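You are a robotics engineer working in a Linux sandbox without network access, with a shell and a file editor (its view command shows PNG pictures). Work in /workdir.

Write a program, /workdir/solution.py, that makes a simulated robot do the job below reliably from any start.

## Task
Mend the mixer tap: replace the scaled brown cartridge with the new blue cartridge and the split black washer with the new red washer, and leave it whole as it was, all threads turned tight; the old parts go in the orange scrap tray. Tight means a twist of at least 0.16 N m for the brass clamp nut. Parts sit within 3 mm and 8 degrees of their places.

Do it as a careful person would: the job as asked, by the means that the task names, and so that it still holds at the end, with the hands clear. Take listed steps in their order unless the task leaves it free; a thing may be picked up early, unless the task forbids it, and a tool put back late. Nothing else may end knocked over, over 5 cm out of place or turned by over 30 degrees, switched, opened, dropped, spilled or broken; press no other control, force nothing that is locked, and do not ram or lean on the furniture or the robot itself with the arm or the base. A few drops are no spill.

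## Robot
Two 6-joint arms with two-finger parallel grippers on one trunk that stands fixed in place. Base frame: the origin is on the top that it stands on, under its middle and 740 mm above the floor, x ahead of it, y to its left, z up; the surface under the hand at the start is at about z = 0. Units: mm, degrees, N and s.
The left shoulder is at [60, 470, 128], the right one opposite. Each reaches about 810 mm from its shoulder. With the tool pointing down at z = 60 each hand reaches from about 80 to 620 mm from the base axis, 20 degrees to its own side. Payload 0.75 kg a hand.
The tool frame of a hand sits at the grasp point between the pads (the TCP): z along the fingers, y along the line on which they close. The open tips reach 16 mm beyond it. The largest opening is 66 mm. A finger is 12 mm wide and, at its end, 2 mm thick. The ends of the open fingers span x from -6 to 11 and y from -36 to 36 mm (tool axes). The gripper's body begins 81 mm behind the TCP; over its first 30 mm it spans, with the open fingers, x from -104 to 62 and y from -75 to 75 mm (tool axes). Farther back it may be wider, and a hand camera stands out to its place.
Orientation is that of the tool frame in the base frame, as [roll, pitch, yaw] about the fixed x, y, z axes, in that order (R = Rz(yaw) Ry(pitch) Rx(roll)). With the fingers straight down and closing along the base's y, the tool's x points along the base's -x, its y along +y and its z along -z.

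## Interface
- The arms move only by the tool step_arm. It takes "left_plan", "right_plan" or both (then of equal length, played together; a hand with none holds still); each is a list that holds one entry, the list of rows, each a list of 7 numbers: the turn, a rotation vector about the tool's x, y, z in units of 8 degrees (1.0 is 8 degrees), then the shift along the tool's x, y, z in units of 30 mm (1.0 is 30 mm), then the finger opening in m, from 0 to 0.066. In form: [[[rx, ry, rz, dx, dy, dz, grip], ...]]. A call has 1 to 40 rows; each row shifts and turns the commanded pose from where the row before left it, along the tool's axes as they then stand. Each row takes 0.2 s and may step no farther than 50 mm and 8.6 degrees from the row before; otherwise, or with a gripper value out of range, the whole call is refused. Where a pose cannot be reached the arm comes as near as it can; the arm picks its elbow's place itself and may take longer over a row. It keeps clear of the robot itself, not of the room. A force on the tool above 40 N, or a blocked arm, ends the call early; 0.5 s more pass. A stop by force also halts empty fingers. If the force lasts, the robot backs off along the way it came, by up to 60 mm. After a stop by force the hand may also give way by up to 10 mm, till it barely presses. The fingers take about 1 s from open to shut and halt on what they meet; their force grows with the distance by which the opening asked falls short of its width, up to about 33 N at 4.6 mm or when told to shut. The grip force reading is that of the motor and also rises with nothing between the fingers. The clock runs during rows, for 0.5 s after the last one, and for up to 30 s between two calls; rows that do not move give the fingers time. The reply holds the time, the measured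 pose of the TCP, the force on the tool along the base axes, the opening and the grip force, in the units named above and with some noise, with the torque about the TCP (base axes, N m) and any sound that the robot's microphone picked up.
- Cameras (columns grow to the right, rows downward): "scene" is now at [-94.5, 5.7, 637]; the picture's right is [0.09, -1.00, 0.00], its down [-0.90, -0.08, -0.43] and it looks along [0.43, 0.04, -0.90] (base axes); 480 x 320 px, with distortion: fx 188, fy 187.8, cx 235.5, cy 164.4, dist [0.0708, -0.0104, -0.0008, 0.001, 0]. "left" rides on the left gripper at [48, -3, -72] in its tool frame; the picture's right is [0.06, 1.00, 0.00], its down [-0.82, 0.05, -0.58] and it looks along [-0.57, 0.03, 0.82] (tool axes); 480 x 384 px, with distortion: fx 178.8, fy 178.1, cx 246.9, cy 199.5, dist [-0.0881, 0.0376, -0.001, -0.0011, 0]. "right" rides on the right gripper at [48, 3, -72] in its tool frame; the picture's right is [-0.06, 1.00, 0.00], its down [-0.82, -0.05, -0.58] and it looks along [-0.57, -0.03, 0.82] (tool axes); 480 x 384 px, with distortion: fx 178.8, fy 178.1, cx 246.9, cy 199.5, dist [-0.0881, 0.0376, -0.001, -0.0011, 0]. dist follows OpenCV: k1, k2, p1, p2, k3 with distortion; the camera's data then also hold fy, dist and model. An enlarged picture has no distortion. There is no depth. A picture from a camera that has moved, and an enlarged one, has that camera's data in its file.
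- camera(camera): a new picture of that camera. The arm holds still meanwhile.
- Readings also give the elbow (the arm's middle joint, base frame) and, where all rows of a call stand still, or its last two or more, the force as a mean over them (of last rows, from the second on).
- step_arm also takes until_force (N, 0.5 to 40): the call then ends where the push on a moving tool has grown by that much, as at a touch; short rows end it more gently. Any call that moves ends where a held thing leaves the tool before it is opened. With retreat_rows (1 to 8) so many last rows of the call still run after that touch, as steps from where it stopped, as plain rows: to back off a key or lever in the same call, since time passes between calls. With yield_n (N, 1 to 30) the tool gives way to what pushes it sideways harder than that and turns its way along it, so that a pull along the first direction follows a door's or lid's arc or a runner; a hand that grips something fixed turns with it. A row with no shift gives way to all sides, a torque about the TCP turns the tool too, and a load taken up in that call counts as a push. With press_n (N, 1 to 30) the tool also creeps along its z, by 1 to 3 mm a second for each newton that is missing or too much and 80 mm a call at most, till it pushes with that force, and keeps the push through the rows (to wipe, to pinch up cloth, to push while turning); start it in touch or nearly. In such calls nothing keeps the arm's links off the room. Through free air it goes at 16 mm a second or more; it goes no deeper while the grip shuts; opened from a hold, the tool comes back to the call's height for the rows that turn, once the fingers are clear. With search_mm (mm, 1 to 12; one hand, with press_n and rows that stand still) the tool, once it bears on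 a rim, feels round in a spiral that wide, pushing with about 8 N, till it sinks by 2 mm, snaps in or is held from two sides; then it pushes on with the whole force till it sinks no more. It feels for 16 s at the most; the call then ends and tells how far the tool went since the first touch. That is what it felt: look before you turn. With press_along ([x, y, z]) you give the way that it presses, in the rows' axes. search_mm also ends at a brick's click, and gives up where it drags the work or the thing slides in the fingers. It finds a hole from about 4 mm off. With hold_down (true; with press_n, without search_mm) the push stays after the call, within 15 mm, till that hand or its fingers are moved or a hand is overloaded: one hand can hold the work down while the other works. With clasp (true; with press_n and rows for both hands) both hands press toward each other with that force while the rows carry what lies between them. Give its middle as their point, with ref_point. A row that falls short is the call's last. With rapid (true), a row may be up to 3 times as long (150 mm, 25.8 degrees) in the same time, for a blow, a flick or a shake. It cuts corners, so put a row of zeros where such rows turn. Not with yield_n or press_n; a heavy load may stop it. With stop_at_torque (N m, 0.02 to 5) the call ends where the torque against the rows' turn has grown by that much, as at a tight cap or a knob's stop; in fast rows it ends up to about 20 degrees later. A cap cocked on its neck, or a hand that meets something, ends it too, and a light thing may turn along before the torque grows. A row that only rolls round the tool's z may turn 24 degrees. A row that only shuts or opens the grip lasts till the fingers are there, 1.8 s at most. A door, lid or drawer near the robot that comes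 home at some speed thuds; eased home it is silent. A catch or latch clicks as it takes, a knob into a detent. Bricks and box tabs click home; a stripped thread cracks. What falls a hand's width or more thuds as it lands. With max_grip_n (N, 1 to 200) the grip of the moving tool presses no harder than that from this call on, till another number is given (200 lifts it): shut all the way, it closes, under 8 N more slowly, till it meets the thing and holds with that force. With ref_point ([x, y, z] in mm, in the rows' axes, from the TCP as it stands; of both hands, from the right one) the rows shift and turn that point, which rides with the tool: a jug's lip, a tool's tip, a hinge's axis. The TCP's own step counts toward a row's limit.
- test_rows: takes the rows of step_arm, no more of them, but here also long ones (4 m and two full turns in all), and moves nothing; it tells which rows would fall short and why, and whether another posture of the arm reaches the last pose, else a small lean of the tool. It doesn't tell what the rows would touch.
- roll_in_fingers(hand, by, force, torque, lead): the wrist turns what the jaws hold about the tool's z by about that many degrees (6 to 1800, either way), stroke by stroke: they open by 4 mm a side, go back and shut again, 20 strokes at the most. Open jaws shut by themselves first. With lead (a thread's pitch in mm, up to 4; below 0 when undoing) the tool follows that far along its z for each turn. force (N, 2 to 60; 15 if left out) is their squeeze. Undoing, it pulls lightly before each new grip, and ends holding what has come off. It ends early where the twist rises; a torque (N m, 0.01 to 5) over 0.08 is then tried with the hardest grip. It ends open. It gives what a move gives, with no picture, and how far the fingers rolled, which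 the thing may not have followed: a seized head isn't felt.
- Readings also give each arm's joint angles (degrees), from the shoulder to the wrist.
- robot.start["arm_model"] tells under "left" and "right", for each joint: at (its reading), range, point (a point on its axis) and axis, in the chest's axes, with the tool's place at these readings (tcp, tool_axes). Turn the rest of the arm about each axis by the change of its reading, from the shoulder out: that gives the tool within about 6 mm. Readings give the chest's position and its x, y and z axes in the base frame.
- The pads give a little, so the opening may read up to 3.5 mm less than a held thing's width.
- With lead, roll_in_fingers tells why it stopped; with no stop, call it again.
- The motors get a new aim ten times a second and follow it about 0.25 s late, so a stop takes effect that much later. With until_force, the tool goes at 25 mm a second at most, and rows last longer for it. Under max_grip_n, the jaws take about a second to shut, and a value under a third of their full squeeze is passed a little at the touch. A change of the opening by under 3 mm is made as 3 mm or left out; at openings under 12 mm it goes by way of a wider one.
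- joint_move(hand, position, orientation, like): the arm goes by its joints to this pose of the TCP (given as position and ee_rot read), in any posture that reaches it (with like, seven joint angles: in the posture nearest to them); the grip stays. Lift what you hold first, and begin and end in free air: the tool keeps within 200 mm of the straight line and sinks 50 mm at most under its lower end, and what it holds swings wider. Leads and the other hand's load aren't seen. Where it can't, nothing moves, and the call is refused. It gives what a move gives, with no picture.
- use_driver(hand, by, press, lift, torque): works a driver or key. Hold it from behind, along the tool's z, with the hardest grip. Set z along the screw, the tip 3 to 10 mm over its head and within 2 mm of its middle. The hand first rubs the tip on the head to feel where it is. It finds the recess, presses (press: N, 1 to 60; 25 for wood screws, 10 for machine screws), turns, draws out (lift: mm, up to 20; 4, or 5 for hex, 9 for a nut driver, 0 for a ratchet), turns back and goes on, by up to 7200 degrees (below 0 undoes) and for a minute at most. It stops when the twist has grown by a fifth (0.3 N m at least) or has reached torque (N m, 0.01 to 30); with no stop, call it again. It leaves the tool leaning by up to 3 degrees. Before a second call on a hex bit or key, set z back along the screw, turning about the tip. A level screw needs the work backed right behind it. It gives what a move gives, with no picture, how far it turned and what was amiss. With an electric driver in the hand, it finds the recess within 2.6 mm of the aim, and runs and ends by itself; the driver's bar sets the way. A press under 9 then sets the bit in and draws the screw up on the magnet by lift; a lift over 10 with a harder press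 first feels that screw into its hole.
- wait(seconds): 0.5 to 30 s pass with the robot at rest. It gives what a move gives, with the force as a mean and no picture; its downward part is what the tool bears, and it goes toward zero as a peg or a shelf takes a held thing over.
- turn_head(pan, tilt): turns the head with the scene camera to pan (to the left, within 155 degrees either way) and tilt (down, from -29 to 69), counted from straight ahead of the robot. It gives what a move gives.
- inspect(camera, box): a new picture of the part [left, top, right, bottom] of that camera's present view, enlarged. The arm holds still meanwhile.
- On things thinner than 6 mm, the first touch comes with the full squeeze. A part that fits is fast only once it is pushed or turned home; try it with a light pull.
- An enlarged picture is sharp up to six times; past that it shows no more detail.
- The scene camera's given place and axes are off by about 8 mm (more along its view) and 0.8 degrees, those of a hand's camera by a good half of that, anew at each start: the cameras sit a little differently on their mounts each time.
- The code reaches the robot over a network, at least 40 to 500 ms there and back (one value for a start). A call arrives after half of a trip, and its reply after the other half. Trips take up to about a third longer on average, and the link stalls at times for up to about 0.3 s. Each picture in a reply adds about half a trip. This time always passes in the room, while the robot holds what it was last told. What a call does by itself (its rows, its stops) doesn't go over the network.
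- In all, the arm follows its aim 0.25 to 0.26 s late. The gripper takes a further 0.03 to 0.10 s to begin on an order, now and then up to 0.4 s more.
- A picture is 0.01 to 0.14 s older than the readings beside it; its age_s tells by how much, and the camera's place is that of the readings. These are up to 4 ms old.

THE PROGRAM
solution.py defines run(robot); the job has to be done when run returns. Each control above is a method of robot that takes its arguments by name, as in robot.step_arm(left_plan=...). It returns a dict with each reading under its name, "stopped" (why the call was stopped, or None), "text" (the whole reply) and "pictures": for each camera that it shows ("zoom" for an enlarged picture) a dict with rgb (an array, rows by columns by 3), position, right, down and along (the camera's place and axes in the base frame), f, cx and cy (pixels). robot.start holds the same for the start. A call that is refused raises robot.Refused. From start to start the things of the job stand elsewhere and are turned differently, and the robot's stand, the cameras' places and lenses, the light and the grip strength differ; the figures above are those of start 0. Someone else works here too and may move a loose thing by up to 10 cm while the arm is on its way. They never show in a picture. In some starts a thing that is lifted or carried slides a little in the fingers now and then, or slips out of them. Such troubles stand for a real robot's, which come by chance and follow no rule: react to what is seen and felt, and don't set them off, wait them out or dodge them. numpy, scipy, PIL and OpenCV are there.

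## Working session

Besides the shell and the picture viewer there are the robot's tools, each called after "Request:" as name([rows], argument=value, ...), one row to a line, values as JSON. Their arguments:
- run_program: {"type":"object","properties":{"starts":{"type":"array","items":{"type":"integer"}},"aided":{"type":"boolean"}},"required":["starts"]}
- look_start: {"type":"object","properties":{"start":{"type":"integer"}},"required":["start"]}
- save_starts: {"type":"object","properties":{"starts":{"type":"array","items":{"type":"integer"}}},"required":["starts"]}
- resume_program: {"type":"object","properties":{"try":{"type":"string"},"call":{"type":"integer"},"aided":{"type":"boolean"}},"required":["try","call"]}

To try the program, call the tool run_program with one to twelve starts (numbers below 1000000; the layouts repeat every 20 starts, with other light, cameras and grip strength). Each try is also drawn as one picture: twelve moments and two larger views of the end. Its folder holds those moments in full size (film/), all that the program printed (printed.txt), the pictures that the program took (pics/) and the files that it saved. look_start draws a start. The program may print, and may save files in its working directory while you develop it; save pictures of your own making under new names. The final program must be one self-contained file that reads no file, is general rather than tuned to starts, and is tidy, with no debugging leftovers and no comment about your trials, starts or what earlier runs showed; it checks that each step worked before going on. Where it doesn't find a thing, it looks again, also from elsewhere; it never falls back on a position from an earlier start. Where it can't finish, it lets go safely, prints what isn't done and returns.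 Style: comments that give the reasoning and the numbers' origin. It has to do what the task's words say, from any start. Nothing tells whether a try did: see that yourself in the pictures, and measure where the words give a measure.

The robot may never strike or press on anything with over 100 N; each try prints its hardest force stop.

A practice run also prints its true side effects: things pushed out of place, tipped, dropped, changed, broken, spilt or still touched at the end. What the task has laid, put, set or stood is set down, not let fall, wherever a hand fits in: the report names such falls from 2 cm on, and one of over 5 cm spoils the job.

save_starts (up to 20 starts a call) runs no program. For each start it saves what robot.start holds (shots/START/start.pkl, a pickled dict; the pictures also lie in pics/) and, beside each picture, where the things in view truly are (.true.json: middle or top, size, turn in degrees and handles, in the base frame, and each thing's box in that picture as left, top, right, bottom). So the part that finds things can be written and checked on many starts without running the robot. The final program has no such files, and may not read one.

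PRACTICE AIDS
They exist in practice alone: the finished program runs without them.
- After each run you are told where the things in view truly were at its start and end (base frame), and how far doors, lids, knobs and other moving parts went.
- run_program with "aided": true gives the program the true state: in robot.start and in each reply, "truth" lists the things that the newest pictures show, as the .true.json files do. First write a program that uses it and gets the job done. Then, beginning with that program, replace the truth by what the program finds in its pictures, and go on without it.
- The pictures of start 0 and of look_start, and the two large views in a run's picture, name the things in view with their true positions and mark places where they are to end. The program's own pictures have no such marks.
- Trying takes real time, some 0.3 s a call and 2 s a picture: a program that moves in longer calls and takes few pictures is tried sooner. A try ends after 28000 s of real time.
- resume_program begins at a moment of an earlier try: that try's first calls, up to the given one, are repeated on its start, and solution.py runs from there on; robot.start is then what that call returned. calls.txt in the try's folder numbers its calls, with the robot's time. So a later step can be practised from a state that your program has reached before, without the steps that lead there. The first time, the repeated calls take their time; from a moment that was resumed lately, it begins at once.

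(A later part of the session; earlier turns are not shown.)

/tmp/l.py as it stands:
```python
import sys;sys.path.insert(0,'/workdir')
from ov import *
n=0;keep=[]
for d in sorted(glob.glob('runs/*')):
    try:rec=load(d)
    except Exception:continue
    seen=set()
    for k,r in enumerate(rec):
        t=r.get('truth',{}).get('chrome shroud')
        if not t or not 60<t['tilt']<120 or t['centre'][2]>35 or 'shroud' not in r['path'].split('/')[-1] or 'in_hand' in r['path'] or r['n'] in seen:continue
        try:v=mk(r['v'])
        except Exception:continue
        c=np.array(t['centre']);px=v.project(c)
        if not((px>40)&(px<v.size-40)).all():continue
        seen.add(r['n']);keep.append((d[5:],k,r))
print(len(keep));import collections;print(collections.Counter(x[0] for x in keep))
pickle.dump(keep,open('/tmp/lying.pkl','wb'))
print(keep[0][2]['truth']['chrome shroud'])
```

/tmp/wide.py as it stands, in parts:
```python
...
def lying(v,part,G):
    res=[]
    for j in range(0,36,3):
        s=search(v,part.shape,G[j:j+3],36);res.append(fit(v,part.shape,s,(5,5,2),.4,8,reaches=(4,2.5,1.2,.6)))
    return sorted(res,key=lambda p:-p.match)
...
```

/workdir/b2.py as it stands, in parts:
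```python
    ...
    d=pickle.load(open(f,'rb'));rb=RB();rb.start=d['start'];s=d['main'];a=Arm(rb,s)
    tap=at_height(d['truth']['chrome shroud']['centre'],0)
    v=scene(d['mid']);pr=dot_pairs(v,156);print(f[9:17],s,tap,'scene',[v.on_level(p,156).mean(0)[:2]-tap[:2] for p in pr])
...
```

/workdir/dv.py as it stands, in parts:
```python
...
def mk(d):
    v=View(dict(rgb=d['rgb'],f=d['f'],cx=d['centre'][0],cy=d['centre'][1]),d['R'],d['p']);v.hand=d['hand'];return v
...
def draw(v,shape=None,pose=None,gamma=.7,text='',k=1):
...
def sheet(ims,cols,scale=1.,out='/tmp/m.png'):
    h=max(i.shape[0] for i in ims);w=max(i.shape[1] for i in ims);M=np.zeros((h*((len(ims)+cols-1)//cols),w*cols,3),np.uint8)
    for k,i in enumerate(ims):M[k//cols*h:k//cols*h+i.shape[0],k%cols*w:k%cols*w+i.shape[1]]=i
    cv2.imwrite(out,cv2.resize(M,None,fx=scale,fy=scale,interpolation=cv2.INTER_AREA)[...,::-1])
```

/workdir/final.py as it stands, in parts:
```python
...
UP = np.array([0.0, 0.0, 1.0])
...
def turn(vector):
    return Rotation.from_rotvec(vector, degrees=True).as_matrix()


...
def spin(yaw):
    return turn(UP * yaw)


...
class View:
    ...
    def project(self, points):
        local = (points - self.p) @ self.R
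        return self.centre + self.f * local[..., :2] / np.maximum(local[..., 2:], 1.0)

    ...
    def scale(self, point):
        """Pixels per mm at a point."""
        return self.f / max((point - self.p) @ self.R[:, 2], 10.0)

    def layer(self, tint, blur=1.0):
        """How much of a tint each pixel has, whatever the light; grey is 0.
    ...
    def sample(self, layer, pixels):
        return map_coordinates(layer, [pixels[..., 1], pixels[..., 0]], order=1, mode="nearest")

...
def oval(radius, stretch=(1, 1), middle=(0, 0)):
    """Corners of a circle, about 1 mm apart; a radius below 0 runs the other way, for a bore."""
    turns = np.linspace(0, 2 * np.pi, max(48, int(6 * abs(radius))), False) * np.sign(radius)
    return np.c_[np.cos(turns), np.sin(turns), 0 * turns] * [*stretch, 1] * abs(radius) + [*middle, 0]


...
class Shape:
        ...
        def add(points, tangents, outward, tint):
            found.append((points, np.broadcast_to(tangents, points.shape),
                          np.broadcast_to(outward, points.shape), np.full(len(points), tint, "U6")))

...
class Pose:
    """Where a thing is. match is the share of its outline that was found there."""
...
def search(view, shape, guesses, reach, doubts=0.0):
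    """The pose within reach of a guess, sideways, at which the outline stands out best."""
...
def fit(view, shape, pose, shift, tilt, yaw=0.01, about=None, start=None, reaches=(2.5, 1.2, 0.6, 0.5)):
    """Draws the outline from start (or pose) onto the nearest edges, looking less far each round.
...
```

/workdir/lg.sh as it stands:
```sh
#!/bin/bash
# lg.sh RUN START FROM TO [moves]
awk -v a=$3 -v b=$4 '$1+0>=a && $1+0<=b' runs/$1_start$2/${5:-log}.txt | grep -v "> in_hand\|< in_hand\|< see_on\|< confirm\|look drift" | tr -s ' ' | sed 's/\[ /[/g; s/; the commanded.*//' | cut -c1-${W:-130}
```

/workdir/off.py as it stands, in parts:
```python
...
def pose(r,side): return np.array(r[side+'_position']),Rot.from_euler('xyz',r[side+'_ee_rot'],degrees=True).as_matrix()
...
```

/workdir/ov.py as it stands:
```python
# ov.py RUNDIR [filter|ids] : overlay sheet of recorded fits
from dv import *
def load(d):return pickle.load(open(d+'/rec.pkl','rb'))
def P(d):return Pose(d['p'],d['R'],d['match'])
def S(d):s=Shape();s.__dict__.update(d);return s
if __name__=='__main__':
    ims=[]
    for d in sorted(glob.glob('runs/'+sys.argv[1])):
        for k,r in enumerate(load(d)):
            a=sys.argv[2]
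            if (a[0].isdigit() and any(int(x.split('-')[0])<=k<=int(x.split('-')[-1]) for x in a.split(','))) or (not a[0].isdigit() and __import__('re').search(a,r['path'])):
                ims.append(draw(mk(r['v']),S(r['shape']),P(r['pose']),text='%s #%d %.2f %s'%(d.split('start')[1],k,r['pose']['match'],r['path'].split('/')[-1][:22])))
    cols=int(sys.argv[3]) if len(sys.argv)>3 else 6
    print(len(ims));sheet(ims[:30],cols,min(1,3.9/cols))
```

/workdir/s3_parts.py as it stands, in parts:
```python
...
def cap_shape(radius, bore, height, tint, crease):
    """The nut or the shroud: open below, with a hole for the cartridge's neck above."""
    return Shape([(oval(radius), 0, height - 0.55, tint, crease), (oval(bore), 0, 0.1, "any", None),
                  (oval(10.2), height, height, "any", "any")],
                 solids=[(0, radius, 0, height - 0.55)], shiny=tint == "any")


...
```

View /tmp/m.png

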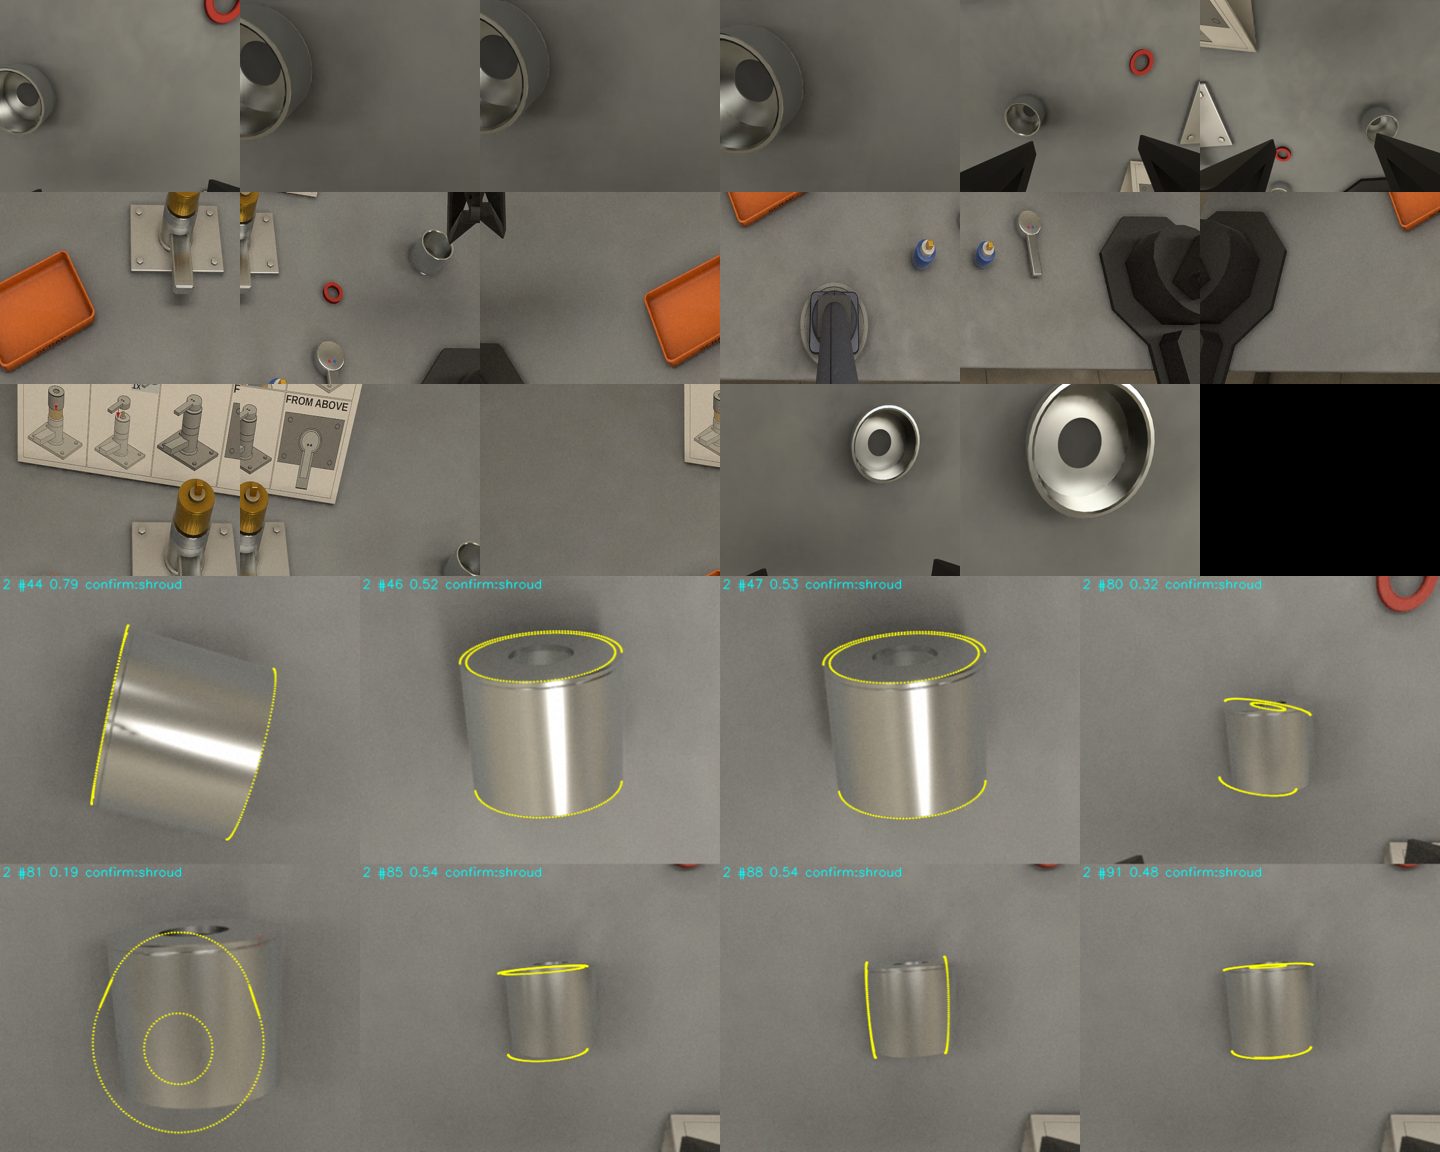

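```bash
cd /workdir && f(){ ./lg.sh 057 $1 $2 $3 | grep -v "fit#.* m0\.[0-3]\|push 0\|T \(new\|mixer\|orange\|scrap\|leaf\|brass\|scaled\)\|< locate\|> locate\|> pick\|> stand_by\|take_off\|> park\|free_h" | sed 's/ d \[.*//; s/chrome shroud//; s/ shroud//' | awk '{$2="";print}' | cut -c1-70; }; echo == 8; f 8 155 300 | head -50; echo == 10; f 10 112 175 | head -24;  echo == 14; f 14 288 330 | head -24
```

```text
== 8
156  > confirm r P[378.0 -289.6 0.0] y0 t0.0 m0.00
158  T [433.0, -216.0, 22.0] y -144.0 t 180 [0.0, 45.0]
175  > confirm l P[352.6 507.8 0.0] y180 t0.0 m2481.44
180  > confirm r P[362.8 -506.8 0.0] y180 t0.0 m2074.50
185  > confirm r P[317.5 -106.6 0.0] y180 t0.0 m-212.87
187  fit#87 s0.83 P[273.5 -142.3 25.3] y-0 t89.6 m0.78
187  fit#89 s0.77 P[324.1 -127.9 25.9] y71 t89.8 m0.42
187  fit#90 s0.80 P[347.1 -132.4 26.7] y80 t90.0 m0.52
187  fit#91 s0.73 P[358.3 -109.6 23.9] y111 t90.0 m0.43
187  fit#92 s0.64 P[359.2 -115.8 25.5] y138 t90.0 m0.48
187  fit#93 s0.76 P[317.9 -143.6 25.7] y179 t89.8 m0.62
187  fit#95 s0.68 P[338.7 -86.4 26.0] y-110 t90.1 m0.44
187  fit#97 s0.82 P[325.1 -76.1 27.6] y-67 t89.9 m0.40
188  fit#99 s0.51 P[321.7 -103.7 -4.0] y180 t0.4 m0.46
189  > confirm r P[369.0 -118.4 0.0] y180 t0.0 m-1631.73
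191  fit#105 s0.68 P[353.1 -164.5 24.7] y105 t90.0 m0.40
191  fit#107 s0.62 P[361.8 -103.3 23.7] y172 t90.0 m0.41
191  fit#110 s0.74 P[335.7 -123.5 25.4] y-86 t89.8 m0.40
194  > confirm l P[264.3 172.8 0.0] y180 t0.0 m-1702.63
197  fit#117 s0.76 P[229.9 187.3 25.3] y16 t89.2 m0.52
197  fit#118 s0.77 P[229.9 187.4 25.2] y16 t89.2 m0.52
197  fit#123 s0.63 P[270.9 204.3 26.1] y-164 t90.5 m0.47
197  fit#124 s0.67 P[270.2 206.8 26.5] y-164 t90.5 m0.46
199  > confirm l P[307.3 137.8 0.0] y0 t0.0 m0.00
201  fit#131 s0.77 P[253.6 107.4 25.2] y15 t90.1 m0.40
203  > confirm r P[265.0 125.5 0.0] y0 t0.0 m0.00
207  fit#149 s0.71 P[283.3 83.4 25.7] y109 t90.1 m0.41
209  > confirm l P[289.3 199.3 0.0] y0 t0.0 m0.00
214  > confirm l P[247.1 186.9 0.0] y0 t0.0 m0.00
219  !! locate Trouble the is not in sight
219  !! park Trouble the is not in sight
221  > seek_on_tap r
225  fit#190 s0.82 P[334.3 -102.6 126.9] y179 t35.2 m0.63
233  > confirm r P[270.9 -227.6 0.0] y180 t0.0 m954.66
239  > confirm r P[431.1 -209.3 0.0] y180 t0.0 m3884.34
241  fit#210 s0.75 P[442.2 -233.6 24.7] y135 t90.1 m0.43
241  fit#213 s0.70 P[443.1 -197.7 23.7] y-137 t90.0 m0.45
241  fit#215 s0.75 P[428.9 -194.4 25.7] y-98 t90.0 m0.46
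241  fit#217 s0.76 P[417.5 -197.3 24.1] y-26 t89.8 m0.41
242  fit#218 s0.55 P[435.7 -217.3 -5.7] y180 t0.3 m0.44
243  fit#219 s0.62 P[430.8 -216.6 45.3] y8 t180.0 m0.49
246  fit#220 s0.63 P[432.2 -217.1 43.3] y-178 t179.3 m0.54
246  > fetch r
246  > confirm r P[432.2 -217.1 43.3] y-178 t179.3 m0.54
248  fit#221 s0.73 P[414.7 -198.7 24.2] y-16 t89.9 m0.40
248  fit#226 s0.74 P[445.8 -233.3 25.2] y143 t90.0 m0.43
248  fit#229 s0.70 P[445.5 -199.4 26.2] y-110 t90.0 m0.43
248  fit#230 s0.76 P[428.8 -194.5 25.5] y-99 t90.1 m0.42
248  fit#232 s0.76 P[418.6 -192.3 25.3] y-24 t89.8 m0.41
249  fit#233 s0.53 P[430.7 -217.6 -7.0] y-178 t0.1 m0.49
== 10
112  > confirm r P[340.6 -285.3 0.0] y0 t0.0 m0.00
114  T [291.0, -414.0, 22.0] y 59.0 t 180 [0.0, 45.0]
118  > confirm r P[293.1 -419.2 0.0] y179 t0.0 m2501.49
121  fit#42 s0.46 P[293.3 -416.9 -10.1] y179 t0.3 m0.40
122  fit#43 s0.62 P[290.9 -415.8 43.8] y-15 t179.7 m0.58
124  fit#44 s0.69 P[292.0 -417.6 46.4] y-144 t179.5 m0.66
124  > fetch r
124  > confirm r P[292.0 -417.6 46.4] y-144 t179.5 m0.66
127  fit#57 s0.47 P[292.4 -416.7 -10.1] y-144 t0.3 m0.44
128  fit#58 s0.64 P[291.0 -415.9 43.9] y4 t179.7 m0.58
130  fit#59 s0.80 P[292.2 -413.2 47.0] y46 t179.9 m0.87
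130  > approach r ([301.8 -413.2 30.9] R0) 66.00
134  fit#60 s0.88 P[291.5 -415.3 44.5] y46 t179.8 m0.57
138  fit#61 s0.72 P[291.4 -415.6 46.1] y49 t179.8 m0.62
139  shut r 50.8 at [301.3 -415.6 29.3] yaw -0
140  T [292.0, -414.0, 23.0] y 59.0 t 180 [1.0, 45.0]
140  fit#62 s0.57 P[292.6 -414.7 45.1] y17 t179.8 m0.53
141  > put r P[327.8 -270.1 25.5] y-179 t90.0 m0.00
142  T [294.0, -414.0, 55.0] y 59.0 t 180 [33.0, 77.0]
142  fit#63 s0.53 P[293.4 -415.1 78.1] y170 t172.8 m0.58
145  T [349.0, -271.0, 192.0] y 86.0 t 97 [155.0, 230.0]
145  fit#64 s0.58 P[328.2 -270.8 196.4] y180 t92.1 m0.67
154  > confirm r P[330.6 -268.4 25.3] y-179 t89.4 m0.67
157  T [349.0, -268.0, 26.0] y 91.0 t 90 [-7.0, 59.0]
== 14
289  > confirm r P[139.8 51.2 0.0] y0 t0.0 m0.00
291  T [285.0, 3.0, 26.0] y -47.0 t 90 [-4.0, 57.0]
307  > confirm r P[358.3 -493.0 0.0] y179 t0.0 m2867.33
312  > confirm l P[358.7 494.8 0.0] y179 t0.0 m2825.98
320  > confirm r P[1.5 11.0 0.0] y179 t0.0 m-1414.08
```

```bash
cd /workdir && python3 /tmp/l.py | head -2 && cat > /tmp/l5.py <<'E'
import sys;sys.path.insert(0,'/workdir')
from ov import *
keep=pickle.load(open('/tmp/lying.pkl','rb'))
shape=cap_shape(25.5,23.5,44.5,"any",None)
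def glint(view,pose):
    ring=oval(25.5);ring=ring[ring@pose.R[2]>15]
    light=view.sample(view.layer("light"),view.project(pose([ring+UP*z for z in range(8,37,7)])))
    return light.mean(0).std(),(light-light.mean(0)).std()
def ok(v,p):a,b=glint(v,p);return a>max(.03,1.4*b)
def best(v,shape,c):
    out=[]
    for way in range(0,360,30):
        sides=[spin(way+y)@turn([0,90,0]) for y in(-10,0,10)]
        poses=[Pose(c-R@(UP*22),R) for R in sides]
        out.append(fit(v,shape,search(v,shape,poses,42),(5,5,2),0.4,8,reaches=(4,2.5,1.2,0.6)))
    return max(out,key=lambda p:p.match+ok(v,p))
sel=[];seen=set()
for x in keep:
    v=x[2]['v'];key=(x[0],*(v['p']/25).round(),*x[2]['truth']['chrome shroud']['centre'],round(v['f']/300))
    if v['p'][2]>200 and x[0][:3]=='057' and key not in seen:seen.add(key);sel.append(x)
print(len(sel));ims=[]
def show(d,k,v,c):
    p=best(v,shape,c);im=draw(v,shape,p);u=v.project(p(UP*22)).astype(int);s=int(55*v.scale(c))
    im=cv2.resize(cv2.getRectSubPix(im,(2*s,2*s),tuple(map(float,u))),(180,180));cv2.putText(im,'%s#%d %.2f s%.1f'%(d[9:],k,p.match,v.scale(c)),(3,16),0,.5,(0,255,255),1)
    cv2.putText(im,'%.3f %.3f z%.0f'%(*glint(v,p),p.p[2]),(3,172),0,.5,(0,255,255),1);ims.append(im)
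for d,k,r in sel[:40]:show(d,k,mk(r['v']),np.array(r['truth']['chrome shroud']['centre']))
sheet(ims,8)
E
python3 /tmp/l5.py
```

```text
279
Counter({'057_start10': 48, '057_start2': 41, '044_start126': 33, '057_start3': 30, '056_start3': 28, '057_start14': 26, '056_start17': 16, '056_start19': 16, '056_start11': 8, '056_start13': 8, '057_start17': 8, '057_start8': 8, '044_start130': 5, '039_start22': 4})
43
```

View /tmp/m.png

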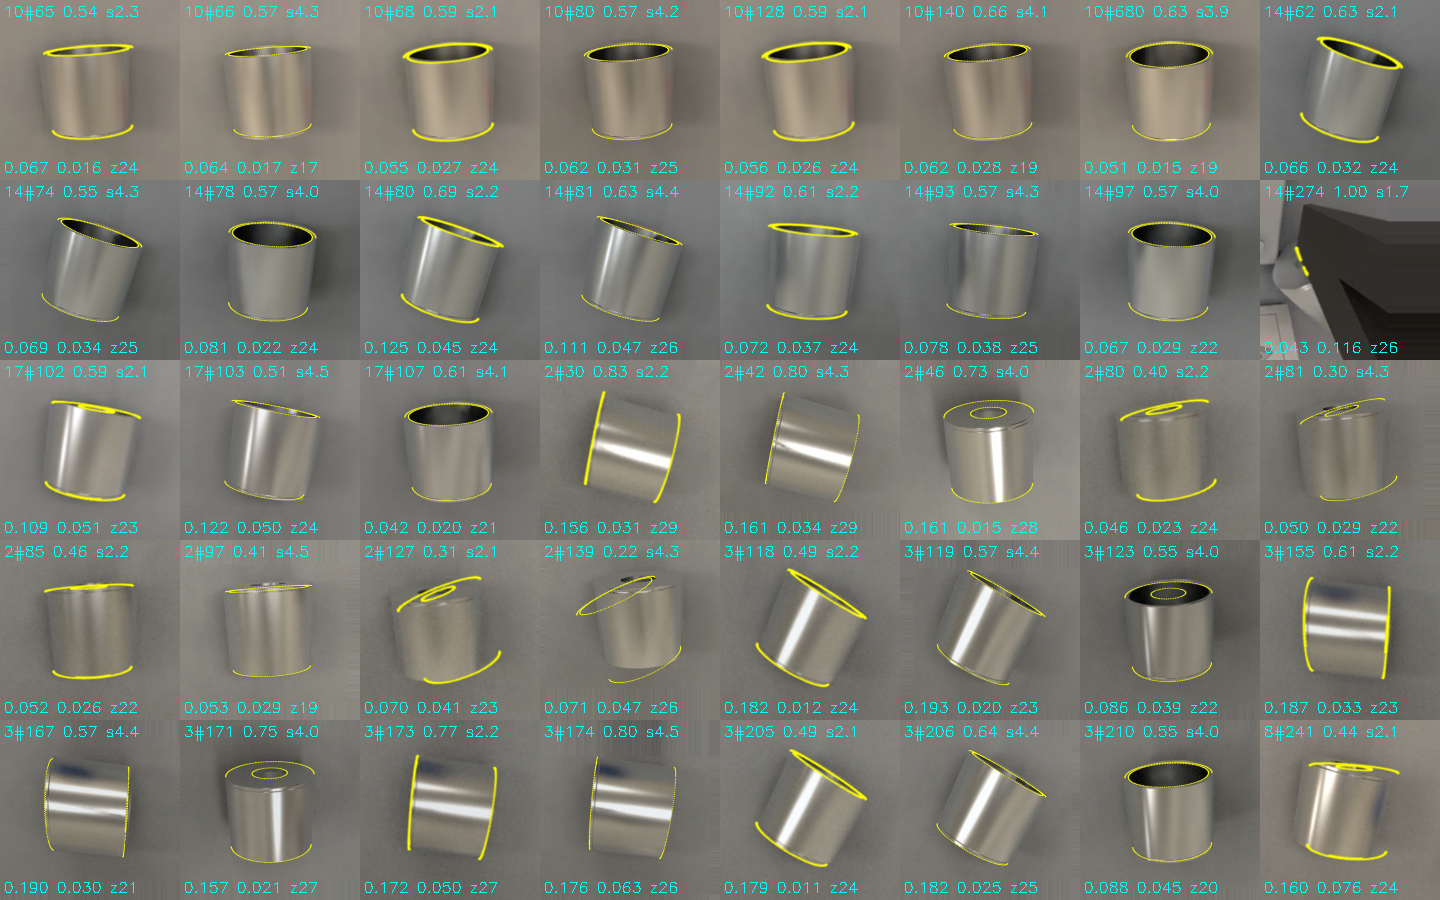

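```bash
cd /workdir && ls && cat mk.sh && wc -l s*.py dev*.py && cat s3_parts.py
```

```text
__pycache__
a2.py
b1.py
b2.py
b3.py
body.py
dev.py
dev2.py
dev3.py
devlog.py
dims.py
dv.py
ed.py
final.py
lg.sh
lib1.py
mk.sh
mont.py
off.py
old
ov.py
pc.py
pics
pre.py
runs
s1_arm.py
s2_view.py
s3_parts.py
s4_room.py
s5_bench.py
s6_job.py
sh.py
shots
sl.sh
solution.py
start0
t1.py
t2.py
tr.sh
#!/bin/bash
cd /workdir; cat s1_arm.py s2_view.py s3_parts.py s4_room.py s5_bench.py s6_job.py > final.py
if [ "$1" = final ]; then cp final.py solution.py; else cat final.py dev.py > solution.py; fi
python3 -m py_compile solution.py && python3 -m pyflakes final.py 2>/dev/null; true
   289 s1_arm.py
   314 s2_view.py
   164 s3_parts.py
    85 s4_room.py
   586 s5_bench.py
   413 s6_job.py
     7 sh.py
  1982 solution.py
   106 dev.py
    29 dev2.py
    25 dev3.py
     4 devlog.py
  4004 total
# ---------------------------------------------------------------------------------------------
# The things of the job
# ---------------------------------------------------------------------------------------------

# Heights in the whole tap, above the table: the cartridge's foot, the top of the threaded neck that
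# holds it, and the top of its stem.
FOOT, NECK_TOP, STEM_TOP = 66.0, 98.0, 148.0


def finger_shape():
    """The open fingertips as the hand camera sees them, in the tool frame."""
    lines = []
    for side in (-1, 1):
        y = side * WIDE / 2
        lines += [((7.3, y, TIP), (-0.5, y, TIP), (0, -side, 0), "dark"),
                  ((-2.2, y + side * 0.2, 14), (-14.6, y + side * 3.6, -20), (-1, -side, 0), "dark"),
                  ((8.7, y + side * 2.9, 14), (12.7, y + side * 11.5, -6), (1, 0, 0), "dark")]
    return Shape(lines=lines, spacing=0.7)


def washer_shape(tint, opening=WIDE):
    """A ring that the fingers squash grows a quarter as much the other way."""
    squash = max(0.0, 1 - (opening + 0.4) / 32)
    walls = [(oval(radius, (1 + squash / 4, 1 - squash)), 0.7, 7.1, tint, None) for radius in (16, -10.1)]
    return Shape(walls, solids=[(10.1 * (1 + squash / 4), 16 * (1 - squash), 0.7, 7.1)])


def cartridge_shape(body, bare=0.0):
    """A cartridge with a body of this tint that is covered up to the height bare."""
    walls = [(oblong(3.8, 3.8, 8), 66.4, 81.6, "brass", "brass"),
             (oval(9.45), 50.3 if bare < 50 else 65.4, 65.4, "any", None)]
    if bare < 50:
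        walls.append((oval(14.75), bare, 50, body, None))
    return Shape(walls, solids=[(0, 14.75, 0, 50), (0, 9.45, 50, 65.6), (0, 4.1, 65, 82)])


def cap_shape(radius, bore, height, tint, crease):
    """The nut or the shroud: open below, with a hole for the cartridge's neck above."""
    return Shape([(oval(radius), 0, height - 0.55, tint, crease), (oval(bore), 0, 0.1, "any", None),
                  (oval(10.2), height, height, "any", "any")],
                 solids=[(0, radius, 0, height - 0.55)], shiny=tint == "any")


FINGERS = finger_shape()
# The chrome handle has no sure edges but those of its two dots; blue is to the left of its front.
DOT_X, DOT_Y, DOT_Z = 7.4, 4.0, 156.0         # their height is that on the whole tap
HANDLE = Shape([(oval(2.42, middle=(DOT_X, DOT_Y)), 21, 21, "blue", "blue"),
                (oval(2.42, middle=(DOT_X, -DOT_Y)), 21, 21, "red", "red")])
STEM = Shape([(oblong(3.8, 3.8, 8), 81.6, 81.6, "brass", "brass")])
# The pale arrow over the cartridge's rib and the root of that rib, which stand out from the blue.
MARK = Shape(lines=[((15, 2.6 * y, 44.5), (15, 0, 32.5), (0, -y, 0), "blue") for y in (-1, 1)]
             + [((15, -y, z), (15, y, z), (0, 0, -1), "blue") for y, z in ((2.4, 44.8), (2.8, 31))],
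             solids=[(0, 15, 0, 50)], spacing=0.7)
# The base plate and the threaded neck of the tap, in the tap's frame.
PLATE = Shape([(oblong(55, 75, 30), 6, 6, "any", None)], solids=[(0, 26, 0, DOT_Z)])
NECK = Shape([(oval(18.1), 97.5, 97.5, "brass", None)])
TRAY = Shape([(oblong(75, 55, 40), 24, 24, "orange", None)])
# The leaflet stands as a tent; its frame lies at the middle of its front foot.
LEAFLET = Shape(lines=[((0, -210, 0), (0, 210, 0), (1, 0, 0), "light")]
                + [((0, 210 * y, 0), (-55, 210 * y, 150), (0, y, 0), "light") for y in (-1, 1)], spacing=5)


class Part:
    """A loose thing: its size, the height of its foot in the tap and how it is gripped.

    tips is how far above its foot the fingertips take it, and twists by how much the camera's side
    of the hand may be turned from its front (None if it is round). cue is what gives it away from
    afar: a tint, how much of it, at what height, and the least and largest area in mm2. It counts
    as seen where the share `enough` of its outline is found.
    """

    def __init__(self, name, shape, radius, height, seat, tips, cue, squeeze=FIRM, twists=None,
                 enough=0.4, lever=0):
        self.name, self.shape, self.radius, self.height, self.seat = name, shape, radius, height, seat
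        self.tips, self.cue, self.squeeze, self.twists, self.enough = tips, cue, squeeze, twists, enough
        # The pads give by up to 3.5 mm, and rubber by a quarter of its width.
        self.least_width = 2 * radius - 6 if squeeze == FIRM else 1.2 * radius
        self.middle = UP * min(height / 2, 40)
        self.cloud = pillar(radius, height)   # points on its surface, which the hand keeps clear of
        if lever:
            self.cloud = np.r_[self.cloud, slab(radius, lever, 12, height)]
        self.pose = None                      # where it is on the table or in the tray
        self.held = None                      # its pose in the tool frame
        self.seated = None                    # its pose in the whole tap
        self.on_tap = False
        self.sure = True                      # False when it may have moved or fallen over

    def postures(self, view, guess):
        """How it may rest near the guess after a fall: upright, on its head or on its side."""
        p, lying = at_height(guess(self.middle), 0), []
        # Reflections and the tray's rim mislead the coarse search, so each direction is fitted as well.
        for way in [guess.towards_top] if 45 < guess.tilt < 135 else range(0, 360, 30):
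            sides = [spin(way + yaw) @ turn([0, 90, 0]) for yaw in (-10, 0, 10)]
            poses = [Pose(p + UP * self.radius - R @ self.middle, R) for R in sides]
            rough = search(view, self.shape, poses, 42)
            lying.append(fit(view, self.shape, rough, (5, 5, 2), 0.4, 8, reaches=(4, 2.5, 1.2, 0.6)))
        standing = [Pose(p, spin(guess.yaw))]
        if 30 < self.height < 50:             # only the nut and the shroud have a top to stand on
            standing.append(Pose(p + UP * self.height, turn([180, 0, 0])))
        standing = [search(view, self.shape, [pose], 36) for pose in standing]
        if self.shape.shiny:
            lying = [pose for pose in lying if glint_shows(view, self, pose)]
        return standing + sorted(lying, key=lambda pose: pose.match)[-1:]


def pillar(radius, height):
    """Points on the side of a cylinder, about 10 mm apart."""
    ring = oval(radius)[::6]
    return np.concatenate([ring + UP * z for z in np.linspace(0, height, int(height / 10) + 2)])


def slab(start, end, half, height):
    """Points on the top of a box, and half way up its sides."""
    x, y = (np.linspace(a, b, int((b - a) / 10) + 2) for a, b in ((start, end), (-half, half)))
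    return np.array([[a, b, z] for a in x for b in y for z in (height / 2, height)])


def dot_pairs(view, z):
    """Pixels of each blue dot that has a red one 8 mm beside it, if they lie on the level z."""
    area = (2.4 * view.scale(view.on_level(view.size / 2, z)[0])) ** 2
    blue, red = ([middle for middle, size, _ in view.blobs(tint, level, 0.4 * area) if size < 9 * area]
                 for tint, level in (("blue", 0.08), ("red", 0.12)))
    return [np.array([a, b]) for a in blue for b in red
            if 6 < np.linalg.norm(np.diff(view.on_level([a, b], z), axis=0)) < 10.5]


def squared_up(view, pose):
    """A cartridge's pose, turned by up to 45 degrees to agree with the square top of its stem."""
    stem = search(view, STEM, variants(pose, range(-42, 45, 6)), 2.0)
    return Pose(pose.p, fit(view, STEM, stem, 1, 0.01, 5, pose, reaches=(0.8, 0.5, 0.5)).R, pose.match)


def hole_shows(view, part, pose, reach):
    """Whether the small hole in the top of the nut or the shroud is seen where this pose has it."""
    hole = Shape([(oval(10.2), part.height, part.height, "any", "any")])
    return search(view, hole, [pose], reach).match > 0.7


def glint_shows(view, part, pose):
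    """Whether grey stripes of light run along the upper side of a lying part, as they do on chrome."""
    ring = oval(part.radius)
    pixels = view.project(pose([ring[ring @ pose.R[2] > 15] + UP * z for z in range(8, 37, 7)]))
    light, orange = (view.sample(view.layer(tint), pixels) for tint in ("light", "orange"))
    return light.mean(0).std() > max(0.06, 1.4 * (light - light.mean(0)).std()) and np.median(orange) < 0.2


def right_way_round(view, part, pose):
    """A lying part looks much the same either way round: a cartridge's stem decides, or a cap's hole."""
    def brass(way):
        return view.sample(view.layer("brass"), view.project(way(np.outer([70, 74, 78], UP)))).mean()

    ways = [pose, pose.swung(UP * 180, pose(UP * min(part.height / 2, 25)))]
    if part.height > 50:
        return max(ways, key=brass)
    facing, averted = sorted(ways, key=lambda way: way.R[:, 2] @ (way.p - view.p))
    return facing if hole_shows(view, part, facing, 7) else averted


def under_dots(blue, red, depth):
    """The pose of a handle, or of the tap, whose origin is that far under these dots."""
    R = spin(np.degrees(np.arctan2(red[0] - blue[0], blue[1] - red[1])))
    return Pose((blue + red) / 2 - R @ [DOT_X, 0, depth], R)
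```

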